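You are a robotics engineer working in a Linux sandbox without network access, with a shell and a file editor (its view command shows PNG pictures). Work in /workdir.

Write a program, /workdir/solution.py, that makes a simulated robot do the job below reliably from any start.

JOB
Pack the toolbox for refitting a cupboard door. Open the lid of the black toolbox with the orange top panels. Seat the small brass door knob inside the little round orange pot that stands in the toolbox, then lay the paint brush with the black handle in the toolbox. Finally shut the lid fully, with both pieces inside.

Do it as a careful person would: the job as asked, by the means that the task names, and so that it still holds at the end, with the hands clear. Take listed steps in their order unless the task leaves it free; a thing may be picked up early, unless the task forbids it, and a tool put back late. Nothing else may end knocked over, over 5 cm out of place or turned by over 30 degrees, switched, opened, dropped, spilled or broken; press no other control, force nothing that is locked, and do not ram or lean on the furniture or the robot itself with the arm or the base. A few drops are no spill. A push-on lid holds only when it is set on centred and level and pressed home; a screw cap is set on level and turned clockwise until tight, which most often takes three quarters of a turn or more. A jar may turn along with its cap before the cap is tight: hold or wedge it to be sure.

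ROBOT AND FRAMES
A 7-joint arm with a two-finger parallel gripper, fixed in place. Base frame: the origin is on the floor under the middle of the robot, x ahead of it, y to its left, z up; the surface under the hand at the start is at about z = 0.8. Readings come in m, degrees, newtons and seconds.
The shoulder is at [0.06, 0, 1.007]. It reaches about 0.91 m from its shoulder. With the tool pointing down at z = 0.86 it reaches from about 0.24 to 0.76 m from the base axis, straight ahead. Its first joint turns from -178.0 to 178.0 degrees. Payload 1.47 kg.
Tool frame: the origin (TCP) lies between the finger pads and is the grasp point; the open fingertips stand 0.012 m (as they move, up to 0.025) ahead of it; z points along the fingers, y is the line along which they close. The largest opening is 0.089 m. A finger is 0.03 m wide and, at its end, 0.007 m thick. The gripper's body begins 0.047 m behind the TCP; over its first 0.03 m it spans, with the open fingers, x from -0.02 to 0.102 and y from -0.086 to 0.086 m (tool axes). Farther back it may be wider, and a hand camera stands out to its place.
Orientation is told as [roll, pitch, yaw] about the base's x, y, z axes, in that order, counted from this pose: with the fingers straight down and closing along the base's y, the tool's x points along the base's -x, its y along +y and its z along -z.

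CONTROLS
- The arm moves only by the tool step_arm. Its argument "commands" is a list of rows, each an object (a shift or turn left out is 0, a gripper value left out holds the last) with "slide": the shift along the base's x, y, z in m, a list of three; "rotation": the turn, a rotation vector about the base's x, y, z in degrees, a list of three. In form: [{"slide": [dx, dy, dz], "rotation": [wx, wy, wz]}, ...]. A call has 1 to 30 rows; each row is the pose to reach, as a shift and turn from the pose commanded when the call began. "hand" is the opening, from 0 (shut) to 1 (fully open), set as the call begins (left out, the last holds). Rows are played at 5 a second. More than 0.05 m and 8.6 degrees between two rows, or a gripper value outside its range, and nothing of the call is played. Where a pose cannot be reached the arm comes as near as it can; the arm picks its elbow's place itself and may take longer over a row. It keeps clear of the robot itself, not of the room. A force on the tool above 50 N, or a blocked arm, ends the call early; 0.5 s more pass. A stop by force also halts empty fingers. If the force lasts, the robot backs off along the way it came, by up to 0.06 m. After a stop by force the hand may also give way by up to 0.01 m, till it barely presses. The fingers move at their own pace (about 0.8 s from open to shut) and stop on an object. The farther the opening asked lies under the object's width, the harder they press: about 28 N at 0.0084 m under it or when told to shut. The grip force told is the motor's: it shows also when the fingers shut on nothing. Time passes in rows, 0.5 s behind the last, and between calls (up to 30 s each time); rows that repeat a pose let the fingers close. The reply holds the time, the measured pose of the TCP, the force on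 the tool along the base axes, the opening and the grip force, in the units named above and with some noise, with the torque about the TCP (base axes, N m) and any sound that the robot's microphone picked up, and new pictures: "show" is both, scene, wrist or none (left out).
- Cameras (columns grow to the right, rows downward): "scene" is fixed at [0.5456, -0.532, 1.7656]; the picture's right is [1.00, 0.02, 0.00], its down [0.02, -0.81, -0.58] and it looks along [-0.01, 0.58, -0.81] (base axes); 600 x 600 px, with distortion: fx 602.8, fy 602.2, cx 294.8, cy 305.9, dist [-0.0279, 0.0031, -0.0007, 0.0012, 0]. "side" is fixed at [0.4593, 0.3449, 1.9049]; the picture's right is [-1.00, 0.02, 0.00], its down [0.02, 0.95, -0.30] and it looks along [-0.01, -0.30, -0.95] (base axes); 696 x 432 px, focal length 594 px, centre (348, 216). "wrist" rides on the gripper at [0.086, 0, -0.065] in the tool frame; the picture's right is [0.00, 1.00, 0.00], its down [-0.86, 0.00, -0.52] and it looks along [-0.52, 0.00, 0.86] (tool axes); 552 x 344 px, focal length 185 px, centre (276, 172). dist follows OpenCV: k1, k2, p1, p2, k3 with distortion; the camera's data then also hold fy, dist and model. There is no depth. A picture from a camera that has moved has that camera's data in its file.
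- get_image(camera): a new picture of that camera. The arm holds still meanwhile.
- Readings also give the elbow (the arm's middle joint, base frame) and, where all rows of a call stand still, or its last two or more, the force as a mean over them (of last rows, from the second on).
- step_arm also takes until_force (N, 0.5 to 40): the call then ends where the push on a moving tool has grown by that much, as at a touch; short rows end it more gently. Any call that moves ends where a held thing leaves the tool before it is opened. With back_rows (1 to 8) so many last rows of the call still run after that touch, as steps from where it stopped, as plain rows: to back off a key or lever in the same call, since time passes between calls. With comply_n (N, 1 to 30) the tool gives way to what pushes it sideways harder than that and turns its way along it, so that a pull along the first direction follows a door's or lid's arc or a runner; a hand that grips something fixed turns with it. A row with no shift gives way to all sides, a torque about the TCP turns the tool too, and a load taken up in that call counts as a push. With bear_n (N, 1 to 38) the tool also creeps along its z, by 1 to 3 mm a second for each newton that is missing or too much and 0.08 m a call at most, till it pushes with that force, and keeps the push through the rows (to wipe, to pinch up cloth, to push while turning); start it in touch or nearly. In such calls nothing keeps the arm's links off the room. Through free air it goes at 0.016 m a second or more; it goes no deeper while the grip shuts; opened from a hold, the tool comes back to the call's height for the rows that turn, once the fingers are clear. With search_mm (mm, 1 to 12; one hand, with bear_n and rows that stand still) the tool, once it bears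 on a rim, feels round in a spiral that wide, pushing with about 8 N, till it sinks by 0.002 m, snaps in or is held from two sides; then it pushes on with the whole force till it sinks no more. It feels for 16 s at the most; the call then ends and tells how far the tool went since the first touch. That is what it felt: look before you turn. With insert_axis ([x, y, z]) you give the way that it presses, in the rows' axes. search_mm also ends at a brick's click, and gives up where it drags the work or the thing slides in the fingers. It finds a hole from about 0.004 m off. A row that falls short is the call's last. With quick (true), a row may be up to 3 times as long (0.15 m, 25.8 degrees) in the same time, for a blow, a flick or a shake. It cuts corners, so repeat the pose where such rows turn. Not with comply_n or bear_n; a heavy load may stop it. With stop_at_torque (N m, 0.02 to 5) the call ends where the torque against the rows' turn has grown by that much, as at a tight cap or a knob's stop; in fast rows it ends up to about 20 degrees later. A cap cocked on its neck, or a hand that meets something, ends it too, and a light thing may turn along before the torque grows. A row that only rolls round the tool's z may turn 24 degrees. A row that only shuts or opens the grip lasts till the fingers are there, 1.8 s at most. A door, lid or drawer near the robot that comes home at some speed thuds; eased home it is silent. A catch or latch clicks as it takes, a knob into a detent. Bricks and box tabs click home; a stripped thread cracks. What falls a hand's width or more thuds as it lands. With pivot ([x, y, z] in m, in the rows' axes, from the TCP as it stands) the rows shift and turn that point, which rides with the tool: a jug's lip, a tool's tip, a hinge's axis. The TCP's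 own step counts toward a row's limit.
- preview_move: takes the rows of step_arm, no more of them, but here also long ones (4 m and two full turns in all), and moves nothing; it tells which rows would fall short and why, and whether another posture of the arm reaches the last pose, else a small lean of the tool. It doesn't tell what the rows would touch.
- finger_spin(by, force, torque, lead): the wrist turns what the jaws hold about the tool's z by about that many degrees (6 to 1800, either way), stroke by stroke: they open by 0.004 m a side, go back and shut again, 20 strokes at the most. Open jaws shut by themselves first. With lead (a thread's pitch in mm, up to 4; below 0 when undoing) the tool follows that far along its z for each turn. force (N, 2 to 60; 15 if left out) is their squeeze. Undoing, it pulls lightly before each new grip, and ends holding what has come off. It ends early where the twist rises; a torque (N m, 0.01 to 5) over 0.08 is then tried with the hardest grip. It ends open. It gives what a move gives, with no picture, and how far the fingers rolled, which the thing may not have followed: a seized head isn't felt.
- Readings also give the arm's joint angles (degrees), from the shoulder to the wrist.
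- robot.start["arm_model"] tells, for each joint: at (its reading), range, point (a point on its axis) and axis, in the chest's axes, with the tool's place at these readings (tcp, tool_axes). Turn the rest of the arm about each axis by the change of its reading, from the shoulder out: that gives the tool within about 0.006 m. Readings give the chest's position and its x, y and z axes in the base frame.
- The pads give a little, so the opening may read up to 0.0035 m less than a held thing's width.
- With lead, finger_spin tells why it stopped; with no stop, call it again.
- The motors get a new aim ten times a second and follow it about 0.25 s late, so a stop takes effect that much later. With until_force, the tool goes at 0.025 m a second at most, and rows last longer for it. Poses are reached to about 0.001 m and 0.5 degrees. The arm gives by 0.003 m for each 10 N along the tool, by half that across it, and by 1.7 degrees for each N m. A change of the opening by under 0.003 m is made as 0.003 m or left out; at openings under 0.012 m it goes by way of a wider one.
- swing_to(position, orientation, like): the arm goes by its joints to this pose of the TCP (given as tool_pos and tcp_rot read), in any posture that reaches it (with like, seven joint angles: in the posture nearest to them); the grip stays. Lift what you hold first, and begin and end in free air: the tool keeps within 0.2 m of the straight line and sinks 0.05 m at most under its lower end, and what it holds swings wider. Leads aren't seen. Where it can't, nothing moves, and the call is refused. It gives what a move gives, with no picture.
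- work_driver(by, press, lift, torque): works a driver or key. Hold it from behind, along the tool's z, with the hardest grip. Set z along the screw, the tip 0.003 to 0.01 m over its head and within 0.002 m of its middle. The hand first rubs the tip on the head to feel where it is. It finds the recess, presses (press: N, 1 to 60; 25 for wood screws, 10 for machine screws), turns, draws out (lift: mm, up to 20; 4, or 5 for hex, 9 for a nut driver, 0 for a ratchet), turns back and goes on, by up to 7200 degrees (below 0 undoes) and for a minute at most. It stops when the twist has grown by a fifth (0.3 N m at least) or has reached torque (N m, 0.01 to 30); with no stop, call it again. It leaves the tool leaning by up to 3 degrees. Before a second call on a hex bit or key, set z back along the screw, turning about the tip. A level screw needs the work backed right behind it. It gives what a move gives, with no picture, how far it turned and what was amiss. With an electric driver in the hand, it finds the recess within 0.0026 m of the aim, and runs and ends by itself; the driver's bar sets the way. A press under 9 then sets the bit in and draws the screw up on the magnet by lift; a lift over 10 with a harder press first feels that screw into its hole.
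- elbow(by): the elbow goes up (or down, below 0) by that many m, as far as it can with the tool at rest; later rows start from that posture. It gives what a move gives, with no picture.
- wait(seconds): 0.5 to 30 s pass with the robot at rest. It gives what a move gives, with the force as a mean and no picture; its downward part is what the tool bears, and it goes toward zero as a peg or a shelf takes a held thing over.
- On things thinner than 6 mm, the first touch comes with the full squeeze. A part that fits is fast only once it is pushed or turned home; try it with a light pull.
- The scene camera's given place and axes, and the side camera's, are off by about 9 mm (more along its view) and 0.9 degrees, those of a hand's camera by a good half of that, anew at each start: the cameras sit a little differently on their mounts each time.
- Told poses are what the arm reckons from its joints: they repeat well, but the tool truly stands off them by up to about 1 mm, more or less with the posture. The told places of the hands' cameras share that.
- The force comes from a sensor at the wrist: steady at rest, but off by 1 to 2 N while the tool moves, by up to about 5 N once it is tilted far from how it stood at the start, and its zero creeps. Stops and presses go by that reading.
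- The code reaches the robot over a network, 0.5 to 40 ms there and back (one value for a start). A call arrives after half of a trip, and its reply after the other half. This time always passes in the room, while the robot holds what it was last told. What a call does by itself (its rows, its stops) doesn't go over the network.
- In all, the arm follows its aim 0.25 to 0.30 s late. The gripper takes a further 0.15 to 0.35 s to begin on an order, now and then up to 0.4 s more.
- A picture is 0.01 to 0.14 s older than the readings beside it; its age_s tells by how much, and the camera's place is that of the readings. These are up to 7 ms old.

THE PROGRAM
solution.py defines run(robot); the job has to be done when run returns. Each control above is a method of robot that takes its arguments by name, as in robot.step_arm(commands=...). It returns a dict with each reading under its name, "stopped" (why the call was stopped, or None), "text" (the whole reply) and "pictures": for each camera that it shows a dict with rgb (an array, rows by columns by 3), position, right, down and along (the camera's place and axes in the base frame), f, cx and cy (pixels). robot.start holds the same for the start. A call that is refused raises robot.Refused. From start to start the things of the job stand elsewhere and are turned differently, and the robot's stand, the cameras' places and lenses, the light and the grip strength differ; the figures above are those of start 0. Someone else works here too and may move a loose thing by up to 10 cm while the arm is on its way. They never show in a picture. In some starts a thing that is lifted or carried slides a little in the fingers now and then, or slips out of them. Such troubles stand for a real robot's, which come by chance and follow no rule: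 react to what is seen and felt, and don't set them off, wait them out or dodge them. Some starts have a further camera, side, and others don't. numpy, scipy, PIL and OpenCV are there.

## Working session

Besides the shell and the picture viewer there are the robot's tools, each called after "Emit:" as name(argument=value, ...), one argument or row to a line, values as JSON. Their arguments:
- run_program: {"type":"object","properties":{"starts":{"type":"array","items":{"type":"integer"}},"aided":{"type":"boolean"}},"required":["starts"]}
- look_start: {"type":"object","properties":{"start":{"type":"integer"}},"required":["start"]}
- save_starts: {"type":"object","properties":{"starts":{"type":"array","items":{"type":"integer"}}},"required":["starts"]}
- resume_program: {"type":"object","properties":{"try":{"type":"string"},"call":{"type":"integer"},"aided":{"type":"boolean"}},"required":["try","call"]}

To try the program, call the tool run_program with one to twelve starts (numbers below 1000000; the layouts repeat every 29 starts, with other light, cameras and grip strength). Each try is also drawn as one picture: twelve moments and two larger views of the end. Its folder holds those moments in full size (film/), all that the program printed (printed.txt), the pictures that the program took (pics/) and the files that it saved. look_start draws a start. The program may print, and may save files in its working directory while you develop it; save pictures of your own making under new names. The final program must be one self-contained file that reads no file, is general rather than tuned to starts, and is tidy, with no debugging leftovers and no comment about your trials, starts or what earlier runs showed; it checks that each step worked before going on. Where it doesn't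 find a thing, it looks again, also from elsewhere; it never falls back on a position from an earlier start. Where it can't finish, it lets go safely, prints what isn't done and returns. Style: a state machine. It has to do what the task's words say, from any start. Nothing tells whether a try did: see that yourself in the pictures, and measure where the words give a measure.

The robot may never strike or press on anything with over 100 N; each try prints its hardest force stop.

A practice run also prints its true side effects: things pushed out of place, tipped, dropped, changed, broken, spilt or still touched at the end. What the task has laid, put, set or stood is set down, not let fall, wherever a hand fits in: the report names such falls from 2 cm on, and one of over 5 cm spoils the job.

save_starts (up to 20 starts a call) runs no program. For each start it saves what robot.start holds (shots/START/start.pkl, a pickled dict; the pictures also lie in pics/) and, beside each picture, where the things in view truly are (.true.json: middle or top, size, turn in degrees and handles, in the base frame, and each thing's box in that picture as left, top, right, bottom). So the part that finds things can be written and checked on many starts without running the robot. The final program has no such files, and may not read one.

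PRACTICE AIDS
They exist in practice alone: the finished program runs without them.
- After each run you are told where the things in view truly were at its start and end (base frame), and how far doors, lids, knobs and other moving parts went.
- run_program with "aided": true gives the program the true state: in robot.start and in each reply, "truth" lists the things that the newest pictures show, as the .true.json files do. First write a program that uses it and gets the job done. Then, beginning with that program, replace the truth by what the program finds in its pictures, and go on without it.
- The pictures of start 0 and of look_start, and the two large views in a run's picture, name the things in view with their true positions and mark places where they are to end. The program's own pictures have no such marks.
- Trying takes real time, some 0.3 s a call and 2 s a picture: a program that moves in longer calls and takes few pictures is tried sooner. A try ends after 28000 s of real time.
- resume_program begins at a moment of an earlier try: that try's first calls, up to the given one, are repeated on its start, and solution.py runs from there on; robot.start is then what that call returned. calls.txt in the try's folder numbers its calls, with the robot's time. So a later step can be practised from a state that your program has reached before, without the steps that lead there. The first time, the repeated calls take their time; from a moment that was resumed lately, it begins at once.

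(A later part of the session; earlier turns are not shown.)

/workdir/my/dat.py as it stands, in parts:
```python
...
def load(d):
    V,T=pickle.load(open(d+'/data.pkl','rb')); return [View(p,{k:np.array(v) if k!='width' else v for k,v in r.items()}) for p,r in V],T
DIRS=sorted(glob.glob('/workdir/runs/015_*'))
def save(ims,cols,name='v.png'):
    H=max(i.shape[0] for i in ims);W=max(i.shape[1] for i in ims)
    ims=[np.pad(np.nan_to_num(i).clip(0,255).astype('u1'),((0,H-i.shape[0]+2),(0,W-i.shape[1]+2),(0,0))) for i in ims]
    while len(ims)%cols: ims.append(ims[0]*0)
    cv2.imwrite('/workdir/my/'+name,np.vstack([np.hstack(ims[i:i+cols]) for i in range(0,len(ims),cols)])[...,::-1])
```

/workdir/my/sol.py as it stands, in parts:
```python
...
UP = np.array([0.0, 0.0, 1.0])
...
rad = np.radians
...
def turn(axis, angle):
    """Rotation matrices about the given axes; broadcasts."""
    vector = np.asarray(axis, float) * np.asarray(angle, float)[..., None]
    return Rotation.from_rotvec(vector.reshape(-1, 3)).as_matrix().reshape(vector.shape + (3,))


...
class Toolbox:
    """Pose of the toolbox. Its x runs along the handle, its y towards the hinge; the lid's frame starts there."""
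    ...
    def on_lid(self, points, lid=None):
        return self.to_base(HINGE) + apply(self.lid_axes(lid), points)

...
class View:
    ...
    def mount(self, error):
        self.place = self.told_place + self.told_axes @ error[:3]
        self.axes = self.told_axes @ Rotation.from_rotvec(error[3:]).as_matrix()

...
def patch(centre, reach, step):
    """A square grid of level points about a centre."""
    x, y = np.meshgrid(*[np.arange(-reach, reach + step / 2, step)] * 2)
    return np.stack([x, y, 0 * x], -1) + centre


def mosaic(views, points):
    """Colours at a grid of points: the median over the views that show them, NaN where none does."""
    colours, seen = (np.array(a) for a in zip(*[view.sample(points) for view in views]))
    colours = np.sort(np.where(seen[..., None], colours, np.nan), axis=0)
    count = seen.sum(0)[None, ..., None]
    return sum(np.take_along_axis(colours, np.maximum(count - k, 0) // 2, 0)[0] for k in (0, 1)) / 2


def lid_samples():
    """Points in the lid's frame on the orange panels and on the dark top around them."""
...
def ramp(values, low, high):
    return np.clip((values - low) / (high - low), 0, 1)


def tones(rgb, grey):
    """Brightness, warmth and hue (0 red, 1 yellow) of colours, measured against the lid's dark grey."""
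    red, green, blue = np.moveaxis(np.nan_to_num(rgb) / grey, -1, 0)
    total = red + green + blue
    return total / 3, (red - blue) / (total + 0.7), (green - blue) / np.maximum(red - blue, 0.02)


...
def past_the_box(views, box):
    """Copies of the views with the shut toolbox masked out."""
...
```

```bash
cd /workdir/my; cat src/b_world.py src/c_arm.py
```

```text
# ---------------------------------------------------------------- the toolbox and the room

HALF_LENGTH, HALF_WIDTH = 0.213, 0.113
FLOOR, RIM = BENCH + 0.006, BENCH + 0.115
HINGE = np.array([0.0, 0.114, BENCH + 0.117])
HANDLE = np.array([0.0, -0.144, 0.058])
HANDLE_THICKNESS = 0.016
LID_OPEN = rad(105)
PANEL_INNER, PANEL_OUTER, PANEL_HALF, PANEL_TOP, RIB_TOP, RIB_PITCH = 0.0809, 0.1895, 0.0746, 0.038, 0.0416, 0.04


class Toolbox:
    """Pose of the toolbox. Its x runs along the handle, its y towards the hinge; the lid's frame starts there."""

    def __init__(self, x, y, yaw, lid=0.0):
        self.centre, self.yaw, self.lid = np.array([x, y, 0.0]), yaw, lid
        self.axes = turn(UP, yaw)

    def pose(self):
        return np.array([self.centre[0], self.centre[1], self.yaw])

    def to_base(self, points):
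        return self.centre + np.asarray(points, float) @ self.axes.T

    def to_local(self, points):
        return (points - self.centre) @ self.axes

    def lid_axes(self, lid=None):
        return self.axes @ turn([-1, 0, 0], self.lid if lid is None else lid)

    def on_lid(self, points, lid=None):
        return self.to_base(HINGE) + apply(self.lid_axes(lid), points)

    def footprint_distance(self, points):
        local = np.abs(self.to_local(points))
        return block_distance(local[..., 0] - HALF_LENGTH, local[..., 1] - HALF_WIDTH)

    def distances(self, points, lid):
        """Distances of points to the walls and lid, and to the handle."""
        x, y, z = np.moveaxis(self.to_local(points).astype("f4"), -1, 0)
        x = np.abs(x)
        ring = np.abs(block_distance(x - HALF_LENGTH + 0.007, np.abs(y) - HALF_WIDTH + 0.007)) - 0.007
        y, height = y - float(HINGE[1]), z - float(HINGE[2])
        c, s = float(np.cos(lid)), float(np.sin(lid))
        across, above = c * y - s * height + 0.114, s * y + c * height
        slab = block_distance(x - 0.21, np.abs(across) - 0.11, np.abs(above - 0.017) - 0.017)
        panels = block_distance(np.abs(x - 0.135) - 0.055, np.abs(across) - PANEL_HALF, np.abs(above - 0.03) - 0.012)
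        handle = block_distance(x - 0.066, np.abs(across + 0.03) - 0.006, np.abs(above - 0.045) - 0.019)
        return np.minimum(block_distance(ring, z - RIM), np.minimum(slab, panels)), handle


CELL = 0.008
GRID_X, GRID_Y = np.meshgrid(np.arange(-0.5, 1.16, CELL), np.arange(-1.1, 1.1, CELL))
GRID = np.stack([GRID_X, GRID_Y, np.full_like(GRID_X, BENCH)], -1)
GRID_RADIUS = np.hypot(GRID_X - SHOULDER[0], GRID_Y)
LEVELS = BENCH + CELL * np.arange(46)
TALLEST = BENCH + 0.22


def cell_of(points):
    rows = np.clip(np.rint((points[..., 1] - GRID_Y[0, 0]) / CELL), 0, GRID_X.shape[0] - 1)
    columns = np.clip(np.rint((points[..., 0] - GRID_X[0, 0]) / CELL), 0, GRID_X.shape[1] - 1)
    return rows.astype(int), columns.astype(int)


class Room:
    """What the arm must keep clear of: the bench, a height map of the things on it, and the toolbox."""

    def __init__(self):
        self.box = None
        self.set_heights(np.where(GRID_RADIUS > 0.24, TALLEST, BENCH))

    def set_heights(self, heights):
        self.heights = heights
        solid = (LEVELS <= heights[..., None]) & (heights[..., None] > BENCH + 0.022)
        self.field = (ndimage.distance_transform_edt(~solid) * CELL - CELL / 2).astype("f4")

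    def with_box(self, box):
        room = copy.copy(self)
        room.box = box
        return room

    def gap(self, q, opening, load=None, lid=None, close=False, on_handle=False):
        """Room to spare for each posture, beyond a safety margin.

        load: balls of a held thing in the tool frame. close: for close work, where the hand, whose place is
        known best, needs less room to spare than the arm. on_handle: the fingers may touch the handle.
        """
        hand = hand_balls(opening)
        centres, radii = ball_centres(q, hand if load is None else np.vstack([hand, load]))
        palm, fingers, pads = ARM_BALLS, ARM_BALLS + len(PALM_BALLS), ARM_BALLS + len(hand) - 8
        margin, weight = np.zeros(len(radii), "f4"), np.ones(len(radii), "f4")
        margin[:palm], margin[palm:fingers], margin[fingers:pads] = 0.01, 0.003, 0.001
        if close:
            weight[palm:], weight[fingers:], weight[pads:] = 2, 3, 6
        z = centres[..., 2]
        layer = np.clip(np.rint((z - BENCH) / CELL), 0, len(LEVELS) - 1).astype(int)
        distance = self.field[cell_of(centres) + (layer,)] + np.maximum(z - LEVELS[-1], 0)
        low = fingers if close else len(radii)
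        distance[:, :low] = np.minimum(distance[:, :low], z[:, :low] - BENCH - 0.012)
        if self.box is not None:
            body, handle = self.box.distances(centres, self.box.lid if lid is None else lid)
            if on_handle:
                handle[:, fingers:] = 1
            distance = np.minimum(distance, np.minimum(body, handle))
        return np.minimum(((distance - radii - margin) * weight).min(1), own_room(centres, radii))


# ---------------------------------------------------------------- planning

JOINT_WEIGHTS = np.array([1.0, 1.0, 0.6, 0.8, 0.5, 0.5, 0.25])


def strain(q):
    """Cost of postures near joint limits, a straight elbow or a straight wrist."""
    slack = np.minimum(q - JOINT_LOW, JOINT_HIGH - q)
    return (np.maximum(0.35 - slack, 0) ** 2).sum(-1) * 8 + 0.5 * np.maximum(0.25 - np.abs(q[..., 5]), 0)


def motions(room, stations, cost, now=None, keep=800, enough=0.02, swivels=(0, 40, -40)):
    """Tests several tool paths, and finds the best posture for each one that the arm can follow.

    stations: one (places, axes, gap arguments) for each pose along the paths, the hardest end first.
    Returns a list of (index of the path, postures along it, cost), cheapest first.
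    """
    index, q = postures(*stations[0][:2], swivels)
    least, worst, track = np.full(len(q), enough), np.zeros(len(q)), q[:, None][:, :0]
    for count, (place, axes, arguments) in enumerate(stations):
        if not len(index):
            return []
        q, met = inverse(q, place[index], axes[index], 4 if count else 0)
        least = np.minimum(least, room.gap(q, **arguments))
        worst = np.maximum(worst, strain(q))
        track = np.concatenate([track, q[:, None]], 1)
        total = cost[index] + worst + 1.2 * (1 - least / enough) ** 2 + 0.15 * np.abs(track[:, 0, 2])
        if now is not None:
            total += 0.1 * np.linalg.norm((q - now) * JOINT_WEIGHTS, axis=1)
        order = np.argsort(total)
        order = order[(met & within_limits(q) & (least > 0))[order]][:keep if count else 3 * keep]
        index, q, least, worst, track, total = (a[order] for a in (index, q, least, worst, track, total))
    return [(index[i], track[i], total[i]) for i in np.sort(np.unique(index, return_index=True)[1])]


def route(room, start, goal, opening, load):
    """Joint waypoints from start to goal whose straight connections stay clear, or None."""
    wanted = 0.025
    end_gaps = room.gap(np.array([start, goal]), opening, load)

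    def length(a, b):
        return np.linalg.norm((a - b) * JOINT_WEIGHTS, axis=-1)

    def spare(q):
        need = np.minimum(end_gaps[0] - 0.002 + 0.05 * length(q, start), end_gaps[1] - 0.002 + 0.05 * length(q, goal))
        return room.gap(q, opening, load) - np.minimum(need, wanted)

    def open_between(a, b):
        a, b = np.broadcast_arrays(a, b)
        free = np.ones(len(a), bool)
        count = int(length(a, b).max() / 0.05) + 2
        for fractions in np.array_split(np.random.default_rng(0).permutation(np.linspace(0, 1, count)), 4):
            if free.any() and len(fractions):
                q = a[free, None] + fractions[:, None] * (b - a)[free, None]
                free[free] = spare(q.reshape(-1, 7)).reshape(len(q), -1).min(1) > 0
        return free

    if open_between(start[None], goal[None])[0]:
        return [goal]
    rng = np.random.default_rng(1)
    for spread in (0.6, 1.0, 1.6):
        nodes = start + rng.uniform(-0.2, 1.2, (900, 1)).clip(0, 1) * (goal - start)
        nodes += spread * rng.uniform(0.3, 1, (900, 1)) * (
            rng.normal(size=(900, 7)) * rad([22, 22, 12, 25, 20, 25, 25]) - rad([0, 18, 0, 0, 0, 0, 0]))
        nodes = nodes[within_limits(nodes)]
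        nodes = nodes[spare(nodes) > 0.005]
        nodes = nodes[np.argsort(length(nodes, start) + length(nodes, goal))][:300]
        if not len(nodes):
            continue
        first, last = open_between(start[None], nodes), open_between(nodes, goal[None])
        if (first & last).any():
            return [nodes[first & last][0], goal]
        if first.any() and last.any():
            a, b = (rng.choice(nodes[side], 400) for side in (first, last))
            total = np.where(open_between(a, b), length(start, a) + length(a, b) + length(b, goal), np.inf)
            if np.isfinite(total.min()):
                return [a[total.argmin()], b[total.argmin()], goal]
    return None


# ---------------------------------------------------------------- pictures

class View:
    """A picture from the hand camera, with the camera's pose corrected by its measured mounting error."""

    def __init__(self, picture, reading):
        self.rgb = np.asarray(picture["rgb"]).astype("f4")
        self.told_place = np.array(picture["position"], float)
        u, _, v = np.linalg.svd(np.column_stack([picture[k] for k in ("right", "down", "along")]))
        self.told_axes = u @ v
        self.focal = picture["f"]
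        self.middle = np.array([picture["cx"], picture["cy"]], float) - 0.5
        self.mount(np.zeros(6))
        self.visible = self.past_the_hand(reading)

    def mount(self, error):
        self.place = self.told_place + self.told_axes @ error[:3]
        self.axes = self.told_axes @ Rotation.from_rotvec(error[3:]).as_matrix()

    def project(self, points):
        local = (points - self.place) @ self.axes
        return self.middle + self.focal * local[..., :2] / np.maximum(local[..., 2:], 1e-3)

    def past_the_hand(self, reading):
        """Mask of the pixels that the gripper does not cover."""
        opening, axes = max(reading["width"], 0), tool_axes(reading)
        tip, (out, back) = fingertip(opening), knuckle(opening)
        mask = np.ones(self.rgb.shape[:2], "u1")
        finger = [(x, opening / 2 + y, tip - z) for x, y, z in zip(*combinations([-.016, .016], [0, .012], [0, .04]))]
        link = [(x, y, z) for x in (-.012, .012) for y, z in ((opening / 2, tip - .035), (out + .002, back + .004),
                                                               (opening / 2 + .02, tip - .035), (out, -.08), (0, -.05))]
        palm = list(zip(*combinations([-.02, .03], [-.052, .052], [-.046, -.08])))
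        for part in (finger, link, palm):
            for side in (1, -1):
                pixels = self.project(reading["tool_pos"] + (np.array(part) * [1, side, 1]) @ axes.T)
                cv2.fillConvexPoly(mask, cv2.convexHull(pixels.clip(-3000, 3000).astype("i4")), 0)
        return cv2.erode(mask, np.ones((15, 15), "u1"))

    def sample(self, points, image=None):
        """Values of the picture at a 2-D array of points in the room, and which of them are in view."""
        pixels = self.project(points).astype("f4")
        values = cv2.remap(self.rgb if image is None else image, pixels, None, cv2.INTER_LINEAR,
                           borderMode=cv2.BORDER_REPLICATE)
        return values, cv2.remap(self.visible, pixels, None, cv2.INTER_NEAREST) > 0


# ---------------------------------------------------------------- driving the arm

HAND_DOWN = np.diag([-1.0, 1.0, -1.0])


def tool_axes(reading):
    return Rotation.from_euler("xyz", reading["tcp_rot"], degrees=True).as_matrix() @ HAND_DOWN


class Arm:
    """The robot's controls in terms of absolute poses."""

    def __init__(self, robot, room):
        self.robot, self.room = robot, room
        self.mount_error = np.zeros(6)
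        self.load = None
        self.note(robot.start)

    def note(self, reading, aim=None):
        """Takes in a reply. The next rows count from the aim if the tool got there, else from where it is."""
        self.reading = reading
        self.q = rad(reading["joint angles"])
        self.opening = max(reading["width"], 0.0)
        self.force = np.array(reading["wrist_force"], float)
        self.tcp = np.array(reading["tool_pos"], float)
        self.stopped = reading.get("stopped")
        arrived = aim is not None and not self.stopped and np.linalg.norm(aim[0] - self.tcp) < 0.005
        self.place, self.axes = aim if arrived else (self.tcp, tool_axes(reading))
        return arrived

    def follow(self, poses, step=0.03, angle=7.0, **options):
        """Moves the tool straight from pose to pose; tells whether it arrived."""
        rows, (place, axes) = [], (self.place, self.axes)
        for goal, goal_axes in poses:
            spin = Rotation.from_matrix(goal_axes @ axes.T).as_rotvec()
            count = int(max(np.linalg.norm(goal - place) / step, np.linalg.norm(spin) / rad(angle)) + 0.999) or 1
            rows += [(place + t * (goal - place), turn(spin, t) @ axes) for t in np.arange(1, count + 1) / count]
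            place, axes = goal, goal_axes
        for first in range(0, len(rows), 30):
            part = rows[first:first + 30]
            commands = [{"slide": (p - self.place).tolist(),
                         "rotation": Rotation.from_matrix(a @ self.axes.T).as_rotvec(degrees=True).tolist()}
                        for p, a in part]
            if not self.note(self.robot.step_arm(commands=commands, **options), part[-1]):
                return False
        return True

    def move(self, place, axes=None, **options):
        return self.follow([(np.asarray(place, float), self.axes if axes is None else axes)], **options)

    def set_opening(self, opening):
        reading = self.robot.step_arm(commands=[{}], hand=float(np.clip(opening / FULL_OPENING, 0, 1)))
        self.note(reading, (self.place, self.axes))
        return self.opening

    def rest_force(self):
        self.note(self.robot.wait(seconds=0.5), (self.place, self.axes))
        return self.force

    def swing(self, goal):
        """One short move in joint space; where the robot refuses it, the tool is led along the same curve."""
        _, _, place, axes = forward(goal)
        orientation = Rotation.from_matrix(axes @ HAND_DOWN).as_euler("xyz", degrees=True)
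        try:
            reading = self.robot.swing_to(position=place.tolist(), orientation=orientation.tolist(),
                                          like=np.degrees(goal).tolist())
            self.note(reading, (place, axes))
        except self.robot.Refused:
            self.follow(zip(*forward(np.linspace(self.q, goal, 9)[1:])[2:]), step=0.045)
        if self.stopped:
            raise Setback("the arm was stopped on its way: %s" % self.stopped)

    def off_posture(self, q):
        centres, _ = ball_centres(np.array([q, self.q]), hand_balls(self.opening))
        return np.linalg.norm(centres[0] - centres[1], axis=1).max()

    def travel(self, goal):
        """Takes the arm to a posture along a clear route."""
        for _ in range(4):
            waypoints = route(self.room, self.q, goal, self.opening, self.load)
            if waypoints is None:
                raise Setback("no clear route for the arm")
            legs, last = [], self.q
            for point in waypoints:
                count = int(np.max(np.abs(point - last) / rad([45, 35, 45, 45, 60, 50, 100]))) + 1
                legs += list(np.linspace(last, point, count + 1)[1:])
                last = point
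            for leg in legs:
                self.swing(leg)
                if self.off_posture(leg) > 0.07:
                    break
            else:
                return
        raise Setback("the arm did not take the planned posture")

    def photo(self):
        view = View(self.robot.get_image(camera="wrist")["pictures"]["wrist"], self.reading)
        view.mount(self.mount_error)
        return view

    def look(self, target, distance, headings=None, lean=(0, 15, 30), off_axis=15):
        """Takes a picture of a point from about that distance, from a pose the arm can take nearby."""
        headings = rad(np.arange(0, 360, 30)) if headings is None else headings
        heading, pitch, roll, scale = combinations(headings, rad(sorted({*lean, *(-x for x in lean)})),
                                                   rad([0, -20, 20]), [1.0, 1.3])
        sight = hand_frame(heading, pitch, roll)[..., 2]
        axes = hand_frame(heading, pitch + CAMERA_LEAN - rad(off_axis), roll)
        place = target - distance * scale[:, None] * sight - apply(axes, CAMERA_PLACE)
        cost = 3 * (1 + sight[:, 2]) + scale
        found = motions(self.room, [(place, axes, {"opening": self.opening, "load": self.load})], cost, self.q,
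                        enough=0.05, swivels=(0,))
        if not found:
            raise Setback("no pose to look from")
        self.travel(found[0][1][0])
        return self.photo()
```

```bash
cd /workdir/my; cat src/d_box.py src/e_room.py
```

```text
# ---------------------------------------------------------------- finding the toolbox

def warmth(rgb):
    """How orange a colour is, whatever its brightness."""
    return (rgb[..., 0] - rgb[..., 2]) / (rgb.sum(-1) + 40)


def patch(centre, reach, step):
    """A square grid of level points about a centre."""
    x, y = np.meshgrid(*[np.arange(-reach, reach + step / 2, step)] * 2)
    return np.stack([x, y, 0 * x], -1) + centre


def mosaic(views, points):
    """Colours at a grid of points: the median over the views that show them, NaN where none does."""
    colours, seen = (np.array(a) for a in zip(*[view.sample(points) for view in views]))
    colours = np.sort(np.where(seen[..., None], colours, np.nan), axis=0)
    count = seen.sum(0)[None, ..., None]
    return sum(np.take_along_axis(colours, np.maximum(count - k, 0) // 2, 0)[0] for k in (0, 1)) / 2


def lid_samples():
    """Points in the lid's frame on the orange panels and on the dark top around them."""
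    x, y = combinations([-.175, -.135, -.095, .095, .135, .175], [-.06, -.02, .02, .06])
    on = np.stack([x, y - HINGE[1], np.full_like(x, PANEL_TOP)], -1)
    x, y = np.hstack([combinations([-.175, -.135, -.095, .095, .135, .175], [-.09, .09]),
                      combinations([-.203, -.066, .066, .203], [-.06, 0, .06])])
    return on, np.stack([x, y - HINGE[1], np.full_like(x, PANEL_TOP - 0.003)], -1)


def search_panels(views, poses, lid):
    """The one of these box poses whose panels fall best on orange, and the contrast found there."""
    axes = turn(UP, poses[:, 2])
    means = []
    for samples in lid_samples():
        local = HINGE + samples @ turn([-1, 0, 0], lid).T
        points = np.swapaxes(axes @ local.T, 1, 2) + (poses * [1, 1, 0])[:, None]
        total, count = 0.0, 4.0
        for view in views:
            values, seen = view.sample(points, np.minimum(warmth(view.rgb), 0.25))
            total, count = total + (values * seen).sum(1), count + seen.sum(1)
        means.append(total / count)
    contrast = means[0] - means[1]
    return Toolbox(*poses[contrast.argmax()], lid), contrast.max()


def poses_near(pose, reach, step, yaws):
    shifts = np.arange(-reach, reach + step / 2, step)
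    return pose + np.column_stack(combinations(shifts, shifts, rad(yaws)))


def find_shut_box(views):
    """Rough pose of the shut toolbox anywhere in the views, up to a half turn; None if it is not there."""
    points = GRID + (HINGE[2] + PANEL_TOP - BENCH) * UP
    orange = np.nan_to_num(warmth(mosaic(views, points))).clip(0, 0.25).astype("f4")
    best = (0.0, None)
    for yaw in rad(np.arange(0, 180, 4)):
        x, y, _ = np.moveaxis(np.abs(patch(0, 0.24, CELL) @ turn(UP, yaw)), -1, 0)
        panel = (x > PANEL_INNER) & (x < PANEL_OUTER) & (y < PANEL_HALF)
        rest = (x < 0.21) & (y < 0.11) & ~panel
        score = cv2.filter2D(orange, -1, panel / panel.sum() - rest / rest.sum())
        if score.max() > best[0]:
            best = (score.max(), Toolbox(*points.reshape(-1, 3)[score.argmax(), :2], yaw))
    return best[1] if best[0] > 0.09 else None


def panel_marks():
    """Points on the panels' edges and ribs in the lid's frame, with the line's direction and outward normal."""
    marks = []
    for side in (1, -1):
        for x in side * np.linspace(PANEL_INNER + 0.018, PANEL_OUTER - 0.018, 6):
            marks += [(x, y, RIB_TOP, 1, 0, 0, 0, 0, 0) for y in (-RIB_PITCH, 0, RIB_PITCH)]
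            marks += [(x, s * PANEL_HALF, PANEL_TOP, 1, 0, 0, 0, s, 0) for s in (1, -1)]
        for y in (-0.061, -0.052, -0.026, -0.014, 0.014, 0.026, 0.052, 0.061):
            marks += [(side * x, y, PANEL_TOP, 0, 1, 0, side * s, 0, 0) for x, s in ((PANEL_INNER, -1), (PANEL_OUTER, 1))]
    marks = np.array(marks)
    return marks[:, :3] - [0, HINGE[1], 0], marks[:, 3:6], marks[:, 6:]


def measure_marks(view, box, reach):
    """Where the panels' edges and ribs show in a view, searched within reach pixels of where they should."""
    local, along, outward = panel_marks()
    points = box.on_lid(local)
    pixels = view.project(points)
    tangent = unit(view.project(box.on_lid(local + 0.001 * along)) - pixels)
    normal = tangent[:, ::-1] * [-1, 1]
    is_rib = ~outward.any(1)
    normal[((view.project(box.on_lid(local + 0.001 * outward)) - pixels) * normal).sum(1) < 0] *= -1
    offsets = np.arange(-reach - 3, reach + 3.01, 0.25)
    line = pixels[:, None] + offsets[:, None] * normal[:, None]
    red = sum(ndimage.map_coordinates(view.rgb[..., 0], np.moveaxis(line + k * tangent[:, None], -1, 0)[::-1], order=1)
              for k in (-1, 0, 1)) / 3
    response = np.where(is_rib[:, None], 12 * ndimage.gaussian_filter1d(red, 6, order=2),
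                        -ndimage.gaussian_filter1d(red, 3, order=1))
    peak = response[:, 12:-12].argmax(1) + 12
    before, top, after = (response[np.arange(len(peak)), peak + k] for k in (-1, 0, 1))
    offset = offsets[peak] + 0.125 * (before - after) / np.minimum(before - 2 * top + after, -1e-9)
    facing = unit(view.place - points) @ box.lid_axes()[:, 2] > 0.45
    good = view.sample(points[None])[1][0] & facing & (top > 2.5) & (np.abs(offset) < reach - 0.3)
    return local[good], (pixels + offset[:, None] * normal)[good], normal[good]


def fit_box(views, box, mount_error=None, free_lid=False):
    """Refines the box's pose on the panels' edges; given a mount error to start from, it refines that too.

    Returns the box (None if too few edges fit) and the mount error.
    """
    start = np.concatenate([box.pose(), [box.lid], np.zeros(6) if mount_error is None else mount_error])
    free = np.array([True] * 3 + [free_lid] + [mount_error is not None] * 6)
    values = start.copy()

    def model(chosen):
        values[free] = chosen
        if mount_error is not None:
            for view in views:
                view.mount(values[4:])
        return Toolbox(*values[:4])

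    def misfit(chosen):
        trial = model(chosen)
        gaps = [((view.project(trial.on_lid(local)) - pixels) * normal).sum(1)
                for view, (local, pixels, normal) in zip(views, marks)]
        return np.concatenate(gaps + [5 * (values - start)])

    for reach in (7, 5, 3, 2):
        marks = [measure_marks(view, model(values[free]), reach) for view in views]
        result = least_squares(misfit, values[free], loss="cauchy", f_scale=0.15 * reach, x_scale=1e-3, max_nfev=15)
        box = model(result.x)
    fitting = (np.abs(result.fun[:-len(start)]) < 0.7).sum()
    return (box if fitting >= 30 and fitting > 0.6 * len(result.fun) else None), values[4:]


def facing_right_way(views, box):
    """The panels look the same after a half turn; the handle, which lies towards the front, tells which way it is."""
    x, y = np.meshgrid(np.linspace(-0.04, 0.04, 17), np.linspace(-0.014, 0.014, 15))
    strip = HANDLE + np.stack([x, y, 0 * x], -1)
    options, relief = [box, Toolbox(*box.pose() + [0, 0, np.pi])], [0.0, 0.0]
    for view in views:
        samples = [view.sample(option.on_lid(strip)) for option in options]
        if all(seen.all() for _, seen in samples):
            for i, (colours, _) in enumerate(samples):
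                relief[i] += np.abs(np.diff(np.log(colours.mean((1, 2)) + 10))).sum()
    return options[int(np.argmax(relief))], max(relief) / (min(relief) + 1e-6)


# ---------------------------------------------------------------- mapping the things on the bench

def texture(view):
    """Fine detail of a picture at even contrast, with a fourth channel that counts it as seen."""
    red, green, blue = np.moveaxis(np.log(view.rgb + 25), -1, 0)
    channels = np.dstack([(red + green + blue) / 3, 2 * (red - blue), 2 * (green - red)])
    detail = cv2.GaussianBlur(channels, (0, 0), 0.9) - cv2.GaussianBlur(channels, (0, 0), 2.5)
    detail /= np.sqrt(cv2.GaussianBlur((detail ** 2).sum(-1), (0, 0), 3) + 0.015 ** 2)[..., None]
    return np.dstack([detail, np.ones_like(red)]) * cv2.erode(view.visible, np.ones((5, 5), "u1"))[..., None]


def agreement(views, levels):
    """Plane sweep: how well the views agree on the detail in each grid cell, at each height."""
    textures, step, colour = [texture(view) for view in views], CELL / 2, np.array([[1.0, 1, 1, 0]])
    size, scores = (2 * GRID.shape[1], 2 * GRID.shape[0]), []
    for z in levels:
        total, squares = np.zeros(size[::-1] + (4,), "f4"), np.zeros(size[::-1], "f4")
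        for view, detail in zip(views, textures):
            lens = np.array([[view.focal, 0, view.middle[0]], [0, view.focal, view.middle[1]], [0, 0, 1]])
            corner = GRID[0, 0] + [-step / 2, -step / 2, z - BENCH] - view.place
            warp = lens @ view.axes.T @ np.column_stack([[step, 0, 0], [0, step, 0], corner])
            flat = cv2.warpPerspective(detail, warp, size, flags=cv2.WARP_INVERSE_MAP | cv2.INTER_LINEAR)
            total += flat
            squares += cv2.transform(flat * flat, colour)
        pairs = cv2.GaussianBlur(total[..., 3] * (total[..., 3] - 1) + 4, (0, 0), 1.5)
        score = cv2.GaussianBlur(cv2.transform(total * total, colour) - squares, (0, 0), 1.5) / pairs
        scores.append(cv2.resize(score, None, fx=0.5, fy=0.5, interpolation=cv2.INTER_AREA))
    return np.array(scores)


def ramp(values, low, high):
    return np.clip((values - low) / (high - low), 0, 1)


def tones(rgb, grey):
    """Brightness, warmth and hue (0 red, 1 yellow) of colours, measured against the lid's dark grey."""
    red, green, blue = np.moveaxis(np.nan_to_num(rgb) / grey, -1, 0)
    total = red + green + blue
    return total / 3, (red - blue) / (total + 0.7), (green - blue) / np.maximum(red - blue, 0.02)


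def disc(radius, step):
    return (np.linalg.norm(patch(0, np.ceil(radius / step) * step, step), axis=-1) <= radius).astype("f4")


def disc_contrast(image, radius, rim, step):
    """Mean of an image over a disc about each pixel, and its mean over the ring around that."""
    outer = disc(radius + rim, step)
    inner = disc(radius, step)
    inner = np.pad(inner, (len(outer) - len(inner)) // 2)
    return [cv2.filter2D(image.astype("f4"), -1, k / k.sum()) for k in (inner, outer - inner)]


def past_the_box(views, box):
    """Copies of the views with the shut toolbox masked out."""
    corners = box.to_base(np.column_stack(combinations([-.218, .218], [-.118, .118], [BENCH, RIM + 0.045])))
    views = [copy.copy(view) for view in views]
    for view in views:
        view.visible = view.visible.copy()
        if ((corners - view.place) @ view.axes[:, 2]).min() > 0.02:
            cv2.fillConvexPoly(view.visible, cv2.convexHull(view.project(corners).astype("i4")), 0)
    return views


def map_heights(views, box, grey):
    """Heights of the things around the toolbox, from the plane sweep and from the dark mouths of open tubs."""
    levels = np.arange(BENCH - 3 * CELL, TALLEST + 3 * CELL, CELL)
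    scores = agreement(views, levels)
    peaks = (scores > 0.15) & (scores > 0.8 * scores.max(0))
    labels, count = ndimage.label(peaks)
    mass = ndimage.sum(scores - 0.15, labels, np.arange(count + 1))
    found = (peaks & (mass[labels] > 2.0)).any(0) & (scores.argmax(0) < len(levels) - 2)
    heights = np.where(found, levels[scores.argmax(0)], BENCH).clip(BENCH)
    tall = ndimage.binary_closing(heights > BENCH + 0.17, disc(0.09, CELL))
    heights[tall] = np.maximum(heights[tall], BENCH + 0.2)

    brightness = tones(mosaic(views, GRID + 0.085 * UP), grey)[0]
    inside, around = disc_contrast((brightness > 0.05) & (brightness < 0.4), 0.07, 0.03, CELL)
    score = inside - around
    if score.max() > 0.5:
        tub = np.linalg.norm(GRID - GRID.reshape(-1, 3)[score.argmax()], axis=-1) < 0.08
        heights[tub] = BENCH + 0.088
    heights[(box.footprint_distance(GRID) < 0.012) | (GRID_RADIUS < 0.15)] = BENCH
    seen = sum(view.sample(GRID + 0.1 * UP)[1].astype(int) for view in views)
    return np.where((seen < 2) & (GRID_RADIUS > 0.24), TALLEST, heights)


class Bench:
    """Plan of the bench top: how far each grid cell lies inside its edge, where it is bare, and where things lie."""

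    def __init__(self, views, box, grey):
        self.heights = map_heights(views, box, grey)
        views = past_the_box(views, box)
        dark, seen = 0, 0
        for view in views:
            colours, visible = view.sample(GRID)
            brightness, warm, _ = tones(colours, grey)
            dark = dark + (visible & (brightness < 1.8) & (np.abs(warm) < 0.03))
            seen = seen + visible
        self.bare = (seen >= 2) & (dark > 0.6 * seen) & (self.heights < BENCH + 0.02)
        labels, _ = ndimage.label(ndimage.binary_opening(self.bare & (dark > 0.75 * seen), disc(0.02, CELL)))
        beside = labels[(box.footprint_distance(GRID) < 0.08) & (GRID_RADIUS > 0.25) & (labels > 0)]
        top = np.isin(labels, beside) & (GRID_RADIUS > 0.25) | (box.footprint_distance(GRID) < -0.08)
        area = np.zeros(top.shape, "u1")
        cv2.fillConvexPoly(area, cv2.convexHull(np.argwhere(top)[:, ::-1].astype("i4")), 1)
        self.depth = ndimage.distance_transform_edt(area) * CELL
        brightness, warm, _ = tones(mosaic(views, GRID + 0.008 * UP), grey)
        nearby = ndimage.binary_dilation(area, disc(0.016, CELL))
        self.low = nearby & (warm > 0.07) & (box.footprint_distance(GRID) > 0)
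        self.paper = (area > 0) & (brightness > 2) & (np.abs(warm) < 0.03) & (self.heights < BENCH + 0.02)
```

```bash
cd /workdir/my; cat src/f_things.py src/h_plan.py; cat t11.py dat.py; cat src/x_collect.py
```

```text
# ---------------------------------------------------------------- finding the knob, the brush and the pot

def brass(rgb, grey):
    brightness, warm, hue = tones(rgb, grey)
    return ramp(warm, 0.03, 0.07) * ramp(hue, 0.52, 0.62) * (hue < 1.15) * (brightness > 0.6)


def orange(rgb, grey):
    brightness, warm, hue = tones(rgb, grey)
    return ramp(warm, 0.07, 0.14) * ramp(hue, 0.5, 0.42)


def knob_candidates(views, centre, reach, grey):
    """Middles of small round brass patches at the height of centre, best first."""
    step = 0.003
    points = patch(centre, reach, step)
    image = brass(mosaic(views, points), grey)
    score = disc_contrast(image, 0.015, 0.01, step)[0] - 2.5 * disc_contrast(image, 0.027, 0.02, step)[1]
    peaks = (score == ndimage.maximum_filter(score, 21)) & (score > 0.3)
    return points[peaks][np.argsort(-score[peaks])]


def rings(*profile):
    """Points on a solid of revolution about z, given as (radius, height) pairs."""
    return np.vstack([r * level(rad(np.arange(0, 360, 15.0))) + z * UP for r, z in profile])


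KNOB_HEAD, KNOB_WIDTH = 0.029, 0.032
KNOB = rings((0.0152, 0.0), (0.0152, 0.003), (0.0162, 0.028), (0.0145, 0.032), (0.008, 0.035))
POT_RADIUS, POT_HEIGHT = 0.033, 0.044
POT = rings((0.0315, 0.0), (0.0335, POT_HEIGHT))
COMPASS = level(rad(np.arange(0, 360, 15.0)))[:, :2]


class Round:
    """A solid of revolution that stands on a level surface, or lies on it with its top towards heading."""

    def __init__(self, shape, place, heading=None):
        self.shape, self.place, self.heading = shape, np.asarray(place, float), heading
        self.upright = heading is None

    def points(self):
        if self.upright:
            return self.place + self.shape
        lying = (self.shape - UP * self.shape[:, 2].max() / 2) @ (turn(UP, self.heading) @ turn([0, 1, 0], np.pi / 2)).T
        return self.place + lying - UP * lying[:, 2].min()


def outline(view, strength, seed, size):
    """Extent, in each compass direction of the picture, of the coloured patch at a point; None if there is none."""
    pixel = view.project(seed)
    span = size * view.focal / max((seed - view.place) @ view.axes[:, 2], 0.02)
    rows, columns = np.indices(strength.shape)
    distance = np.hypot(columns - pixel[0], rows - pixel[1]) / span
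    mask = cv2.morphologyEx((strength > 0.4).astype("u1"), cv2.MORPH_OPEN, np.ones((2, 2), "u1")) * (distance < 1.05)
    labels, _ = ndimage.label(cv2.dilate(mask, np.ones((3, 3), "u1")))
    mask = (mask > 0) & np.isin(labels, labels[(distance < 0.45) & (mask > 0)])
    if mask.sum() < 0.2 * span ** 2 or view.visible[distance < 0.5].sum() < 0.7 * span ** 2:
        return None
    return (np.argwhere(mask)[:, ::-1] @ COMPASS.T).max(0) + 0.3


def fit_round(views, strength, shape, seed, floor, grey, may_lie=True):
    """Fits a standing or lying solid to its outlines in the views. Returns it and its misfit in m, or None."""
    size = 2 * np.abs(shape[:, 0]).max()
    seen = [(view, outline(view, strength(view.rgb, grey), seed, 1.1 * size)) for view in views]
    seen = [(view, extent) for view, extent in seen if extent is not None]
    if not seen:
        return None

    def solid(values):
        return Round(shape, [values[0], values[1], floor], *values[2:])

    def misfit(values):
        points = solid(values).points()
        return np.concatenate([((view.project(points) @ COMPASS.T).max(0) - extent)
                               * ((seed - view.place) @ view.axes[:, 2]) / view.focal for view, extent in seen])

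    best = None
    for heading in [[]] + [[h] for h in rad(np.arange(0, 360, 45)) if may_lie]:
        result = least_squares(misfit, [*seed[:2], *heading], loss="cauchy", f_scale=0.002, max_nfev=20,
                               x_scale=[0.01, 0.01, 0.3][:2 + len(heading)])
        error = np.abs(result.fun).mean()
        if best is None or error * (1.5 if heading else 1) < best[2]:
            best = (solid(result.x), error, error * (1.5 if heading else 1))
    return best[:2]


BRUSH_EDGE = np.array([(-0.110, 0.007), (-0.05, 0.0105), (-0.01, 0.007), (0.009, 0.0245), (0.11, 0.0245)])
BRUSH_BANDS = (0.0245, 0.0545, 0.094)
BRUSH_THICKNESS = 0.016


class Brush:
    """The black-handled brush lying flat; its x runs from the handle to the bristles."""

    def __init__(self, place, yaw):
        self.place, self.yaw, self.axes = np.asarray(place, float), yaw, turn(UP, yaw)

    def points(self):
        return self.place + brush_outline() @ self.axes.T


def brush_outline():
    x, side = combinations(np.linspace(-0.11, 0.11, 23), [-1, 0, 1])
    return np.column_stack([x, side * np.interp(x, *BRUSH_EDGE.T), 0 * x])


def place_points(poses, points):
    """Points of a thing's own frame, for each of its poses (x, y, z, yaw)."""
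    return np.swapaxes(turn(UP, poses[:, 3]) @ points.T, 1, 2) + poses[:, None, :3]


def brush_candidates(views, centre, reach, grey):
    """Brushes lying at the height of centre, best first: brown bristles, a steel band, then a black handle."""
    step = 0.003
    points = patch(centre + 0.012 * UP, reach, step)
    brightness, warm, _ = tones(mosaic(views, points), grey)
    brown = ramp(warm, 0.035, 0.065) * ramp(warm, 0.16, 0.13) * ramp(brightness, 2.6, 2.0)
    steel = ramp(brightness, 1.2, 1.7) * (0.4 + 0.6 * ramp(warm, 0.005, -0.012)) * ramp(warm, 0.05, 0.02)
    black = ramp(brightness, 1.8, 1.35) * ramp(np.abs(warm), 0.06, 0.03) * (brightness > 0.05)
    parts = [(brown, [.062, .075, .088], [-.019, -.007, .007, .019]), (steel, [.031, .04, .048], [-.018, 0, .018]),
             (black, [.009, .018], [-.017, 0, .017]), (black, [-.1, -.08, -.06, -.04, -.02, -.005], [0]),
             (1 - brown, [.104], [-.018, 0, .018])]
    likely = cv2.blur(brown, (11, 11))
    seeds = points[(likely > 0.45) & (likely > ndimage.maximum_filter(likely, 9) - 0.1)]
    seeds = seeds[::len(seeds) // 1500 + 1]
    if not len(seeds):
        return []
    index, yaw = combinations(np.arange(len(seeds)), rad(np.arange(0, 360, 5)))
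    poses = np.column_stack([seeds[index] - 0.075 * level(yaw) - 0.012 * UP, yaw])
    score = 1.0
    for image, xs, ys in parts:
        cells = (place_points(poses, np.column_stack(combinations(xs, ys, [0.0]))) - points[0, 0]) / step
        score = score * ndimage.map_coordinates(image, [cells[..., 1], cells[..., 0]], order=1).mean(1)
    found = []
    while score.max() > 0.3 and len(found) < 3:
        best = poses[score.argmax()]
        found.append(Brush(best[:3], best[3]))
        score[(np.linalg.norm(poses[:, :2] - best[:2], axis=1) < 0.04) & (np.abs(wrap(poses[:, 3] - best[3])) < 0.6)] = 0
    return found


def fit_brush(views, brush):
    """Refines a brush's pose on its outline and on the bands across its head."""
    x, side = combinations(np.r_[np.linspace(-0.1, -0.02, 9), -0.003, 0.003, np.linspace(0.014, 0.09, 8)], [-1, 1])
    band, y = combinations(BRUSH_BANDS, np.linspace(-0.02, 0.02, 5))
    marks = np.vstack([np.column_stack([x, side * np.interp(x, *BRUSH_EDGE.T), 0.01 + 0 * x]),
                       np.column_stack([band, y, 0.014 + 0 * y])])
    normals = np.array([[0, 1, 0]] * len(x) + [[1, 0, 0]] * len(y))
    pose = np.array([*brush.place, brush.yaw])
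    for step in (0.002, 0.0007):
        offsets = step * np.arange(-4, 5)
        poses = pose + np.column_stack(combinations(offsets, offsets, [0], 12 * offsets))
        score = 0
        for view in views:
            (a, seen), (b, _) = (view.sample(place_points(poses, marks + s * (0.001 + step / 2) * normals)) for s in (1, -1))
            change = np.linalg.norm(np.log((a + 10) / (b + 10)), axis=-1)
            score = score + np.where(seen.all(0), np.sqrt(change), 0).sum(1)
        pose = poses[np.argmax(score)] if np.max(score) > 0 else pose
    return Brush(pose[:3], pose[3])


# ---------------------------------------------------------------- ways to work the lid

HANDLE_OPENING = 0.027
HANDLE_DEPTH = fingertip(HANDLE_THICKNESS) - 0.010
STAND_OFF = 0.035


def handle_pose(box, grip, lid, back=0.0):
    """Tool pose on the handle. grip: shift along the bar, side of the camera, lean along the bar, and the lean
    across it with the lid shut and open; between those the bar rolls in the fingers."""
    shift, side, along, shut, opened = grip
    axes = box.lid_axes(lid) @ turn([1, 0, 0], shut + (opened - shut) * lid / LID_OPEN) @ hand_frame(side, along)
    bar = box.on_lid(HANDLE + np.multiply.outer(shift, [1, 0, 0]), lid)
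    return bar - (HANDLE_DEPTH + back) * axes[..., 2], axes


def plan_handle(room, now=None):
    """Grip and postures (from open to shut) for swinging the lid by its handle, or None."""
    grips = np.array(combinations([0, -0.025, 0.025], [0, np.pi], rad([-30, -15, 0, 15, 30, 42, 54, 64]),
                                  rad([-45, -25, 0, 25, 45]), rad([-20, 0, 20, 35, 45, 54])))
    shift, _, along, shut, opened = grips
    cost = 6 * np.abs(shift) + 0.5 * along ** 2 + 0.3 * (shut ** 2 + opened ** 2) + 0.25 * np.abs(opened - shut)
    steps = [(105, 0), (105, STAND_OFF), (105, 0), (85, 0), (65, 0), (45, 0), (22, 0), (0, 0), (0, STAND_OFF)]
    stations = [(*handle_pose(room.box, grips, rad(lid), back),
                 {"opening": HANDLE_OPENING if lid in (0, 105) else HANDLE_THICKNESS, "lid": rad(lid), "close": True,
                  "on_handle": True}) for lid, back in steps]
    found = motions(room, stations, cost, now, swivels=(0, 35, -35, 70, -70))
    return (grips[:, found[0][0]], found[0][1][1:], found[0][2]) if found else None
from dat import *
cal=pickle.load(open('cal.pkl','rb'))
ims=[];B={}
for d in DIRS:
    V,T=load(d); p,m=cal[d]
    for v in V: v.mount(m)
    box=Toolbox(*p); t=time.time()
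    grey=np.nanmedian(mosaic(V[:14],box.on_lid(lid_samples()[1])[None])[0],0)
    b=Bench(V[:14],box,grey); t1=time.time()-t; W=past_the_box(V[:14],box)
    K=knob_candidates(W,np.array([.3,0,.825]),0.9,grey); k=np.array(T['cupboard knob'][0]['centre'])
    f=fit_round([V[16]],brass,KNOB,K[0]*[1,1,0]+.818*UP,BENCH,grey); t2=time.time()-t
    C=brush_candidates(W,np.array([.3,0,.8]),0.9,grey); tb=T['paint brush'][0]; e=lambda c:np.round([*(1000*(c.place[:2]-tb['centre'][:2])),np.degrees(wrap(c.yaw-rad(tb['yaw'])))],1)
    C2=brush_candidates([V[17]],C[0].place,0.25,grey)
    print(d[-2:],len(K),np.round(1000*(K[0]-k)[:2]),np.round(1000*(f[0].place-k)[:2],1),f[0].upright,'%.1f'%(1000*f[1]),'|',len(C),len(C2),e(C[0]),e(C2[0]),e(fit_brush([V[17]],C2[0])),'%.1f %.1f %.1f'%(t1,t2,time.time()-t))
    im=255*(np.nan_to_num(mosaic(W,GRID))/255)**.7*np.where(b.depth>0,1,.55)[...,None]
    im[b.bare&(b.depth>0)]+=[0,0,50]; im[b.paper]=255; im[b.low]=[255,0,255]
    col=cv2.applyColorMap(((b.heights-.76)/.3*255).clip(0,255).astype('u1'),cv2.COLORMAP_TURBO)[...,::-1]; hi=(b.heights>.822); im[hi]=col[hi]; im[b.heights==TALLEST]=[60,0,0]
    im[abs(box.footprint_distance(GRID))<.005]=[255,255,0]
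    ims.append(cv2.resize(im[:,30:].clip(0,255).astype('u1'),None,fx=2,fy=2,interpolation=cv2.INTER_NEAREST)); B[d]=b
pickle.dump(B,open('bench.pkl','wb'))
save(ims,5)
import pickle,glob,time,sys
from sol import *
np.set_printoptions(precision=4,suppress=True,linewidth=170)
def load(d):
    V,T=pickle.load(open(d+'/data.pkl','rb')); return [View(p,{k:np.array(v) if k!='width' else v for k,v in r.items()}) for p,r in V],T
DIRS=sorted(glob.glob('/workdir/runs/015_*'))
def save(ims,cols,name='v.png'):
    H=max(i.shape[0] for i in ims);W=max(i.shape[1] for i in ims)
    ims=[np.pad(np.nan_to_num(i).clip(0,255).astype('u1'),((0,H-i.shape[0]+2),(0,W-i.shape[1]+2),(0,0))) for i in ims]
    while len(ims)%cols: ims.append(ims[0]*0)
    cv2.imwrite('/workdir/my/'+name,np.vstack([np.hstack(ims[i:i+cols]) for i in range(0,len(ims),cols)])[...,::-1])
import pickle, faulthandler, time
def run(robot):
    faulthandler.dump_traceback_later(900,exit=True); t0=time.time()
    arm=Arm(robot,Room()); V=[]; T={}
    g=robot.get_image
    def photo():
        r=g(camera='wrist'); V.append((r['pictures']['wrist'],{k:arm.reading[k] for k in ('tool_pos','tcp_rot','width','joint angles')}))
        for t in r.get('truth',[]): T.setdefault(t['name'],[]); T[t['name']]+=[t] if not any(u['centre']==t['centre'] for u in T[t['name']]) else []
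    arm.photo=photo
    st=[(a,.33,1.25,20) for a in range(-90,67,26)]
    st2=[(a,.62,1.2,28) for a in range(-77,80,26)]
    if arm.tcp[1]>0: st=st[::-1]
    else: st2=st2[::-1]
    for a,r,z,p in st+st2:
        _,q=postures((SHOULDER*[1,1,0]+r*level(rad(a))+z*UP)[None],hand_frame(rad(a),rad(p))[None],(0,))
        arm.travel(q[np.abs(q[:,6]).argmin()]); photo()
    b=np.array(T['toolbox'][0]['centre']); b[2]=.957; y=rad(T['toolbox'][0]['yaw'])
    for h in (np.array([y+np.pi/2,y-np.pi/2]),np.array([y+.6,y-.6,y+np.pi-.6,y+np.pi+.6])):
        try: arm.look(b,0.27,h)
        except Setback as e: print(e)
    for n in ('cupboard knob','paint brush'):
        try: arm.look(np.array(T[n][0]['centre']),0.34)
        except Setback as e: print(e)
    pickle.dump((V,T),open('data.pkl','wb')); print('%.0f s real, %.0f sim'%(time.time()-t0,arm.reading['t']))
    faulthandler.cancel_dump_traceback_later()
```

View /workdir/start0/pics/000_scene.png

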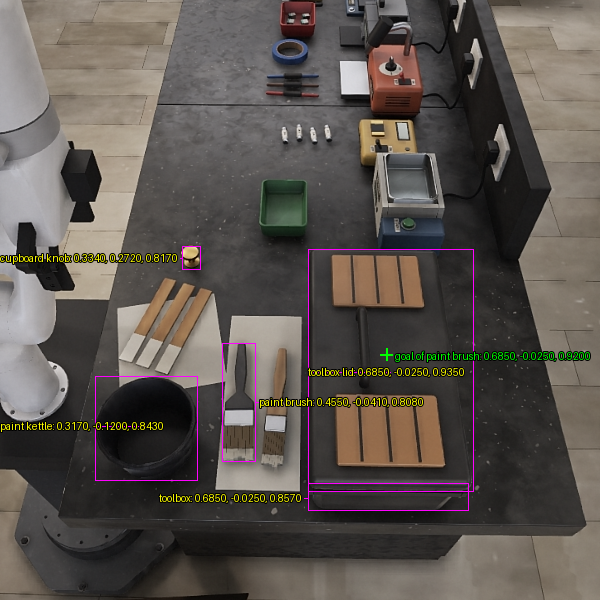

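```bash
cd /workdir/my; cat > t12.py <<'E'
from dat import *
cal=pickle.load(open('cal.pkl','rb'))
ims=[]
for d in DIRS:
    V,T=load(d); p,m=cal[d]
    for v in V: v.mount(m)
    box=Toolbox(*p)
    grey=np.nanmedian(mosaic(V[:14],box.on_lid(lid_samples()[1])[None])[0],0)
    tb=T['paint brush'][0]; c=np.array(tb['centre']); c[2]=.812
    pts=(patch(0,.15,.0012)[60:-60]@turn(UP,rad(tb['yaw'])).T)+c
    col=mosaic([V[17]],pts); b,w,h=tones(col,grey)
    col2=mosaic(past_the_box(V[:14],box),pts); b2,w2,h2=tones(col2,grey)
    f=lambda x,lo,hi: cv2.applyColorMap((255*ramp(x,lo,hi)).astype('u1'),cv2.COLORMAP_TURBO)[...,::-1]
    ims+=[col,f(b,0,4),f(w,-.05,.2),col2,f(b2,0,4),f(w2,-.05,.2)]
    print(d[-2:],grey)
save(ims,6)
E
python t12.py; cat build.sh; cat stub.py dry.py; cat truth.py
```

```text
29 [61.6934 56.5613 53.2087]
30 [52.9067 51.8843 51.4541]
32 [52.3384 46.1558 41.6538]
37 [59.0649 53.4253 48.6748]
39 [70.272  64.1064 58.7207]
40 [49.3555 46.8906 42.9565]
47 [43.3398 39.8125 37.7676]
50 [56.5288 51.7852 47.0137]
54 [61.8682 57.2344 53.1885]
56 [56.5193 52.7463 49.6399]
#!/bin/sh
cd /workdir/my; cat src/[a-w]_*.py > sol.py
import sys; sys.path.insert(0,'/workdir/my')
from lib import *
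import truth
class Stub:
    class Refused(Exception): pass
    def __init__(s,n): s.start=truth.start(n); s.q=np.radians(s.start['joint angles']); s.w=0.0888; s.t=0; s.T=list(truth.truth(n).values()); s.start['truth']=s.T; s.calls=0; s.trace=[]
    def rep(s):
        s.calls+=1; assert s.calls<3000
        _,_,p,Rm=kin.fk(s.q); return {'t':s.t,'tool_pos':p,'tcp_rot':R2rpy(Rm),'joint angles':np.degrees(s.q),'stopped':None,'text':'','width':s.w,'wrist_force':[0,0,0],'grasp_force':0,'ft_torque':[0,0,0],'truth':s.T}
    def step_arm(s,commands,hand=None,**k):
        _,_,p,Rm=kin.fk(s.q)
        if hand is not None: s.w=hand*0.089
        for r in commands: s.q,_=kin.ik(p+r.get('slide',[0,0,0]),Rot.from_rotvec(r.get('rotation',[0,0,0]),degrees=True).as_matrix()@Rm,s.q,4); s.t+=.2; s.trace.append(s.q)
        s.t+=.5
        return s.rep()
    def swing_to(s,position,orientation,like): s.q=np.radians(like); s.t+=1.5; s.trace.append(s.q); return s.rep()
    def wait(s,seconds): s.t+=seconds; return s.rep()
    def get_image(s,camera):
        _,_,p,R=kin.fk(s.q); c=dict(s.start['pictures']['wrist']); c['position']=p+R@[.086,0,-.065]; c['right']=R@[0,1,0]; c['down']=R@[-.856,0,-.516]; c['along']=R@[-.516,0,.856]
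        return {'pictures':{'wrist':c},'truth':s.T}
import sys,os; sys.path.insert(0,'/workdir'); os.makedirs('/tmp/dry',exist_ok=True); os.chdir('/tmp/dry')
from stub import *
import solution
for s in sys.argv[1:]:
    r=Stub(int(s)); solution.run(r); print(s,r.calls)
import pickle, json, os, glob, numpy as np
def truth(s):
    T={}
    for f in glob.glob(f'/workdir/shots/{s}/pics/*.true.json'):
        for t in json.load(open(f))['things']: T[t['name']]=t
    return T
def start(s): return pickle.load(open(f'/workdir/shots/{s}/start.pkl','rb'))
ALL=sorted(int(x) for x in os.listdir('/workdir/shots') if os.path.exists(f'/workdir/shots/{x}/start.pkl'))
```

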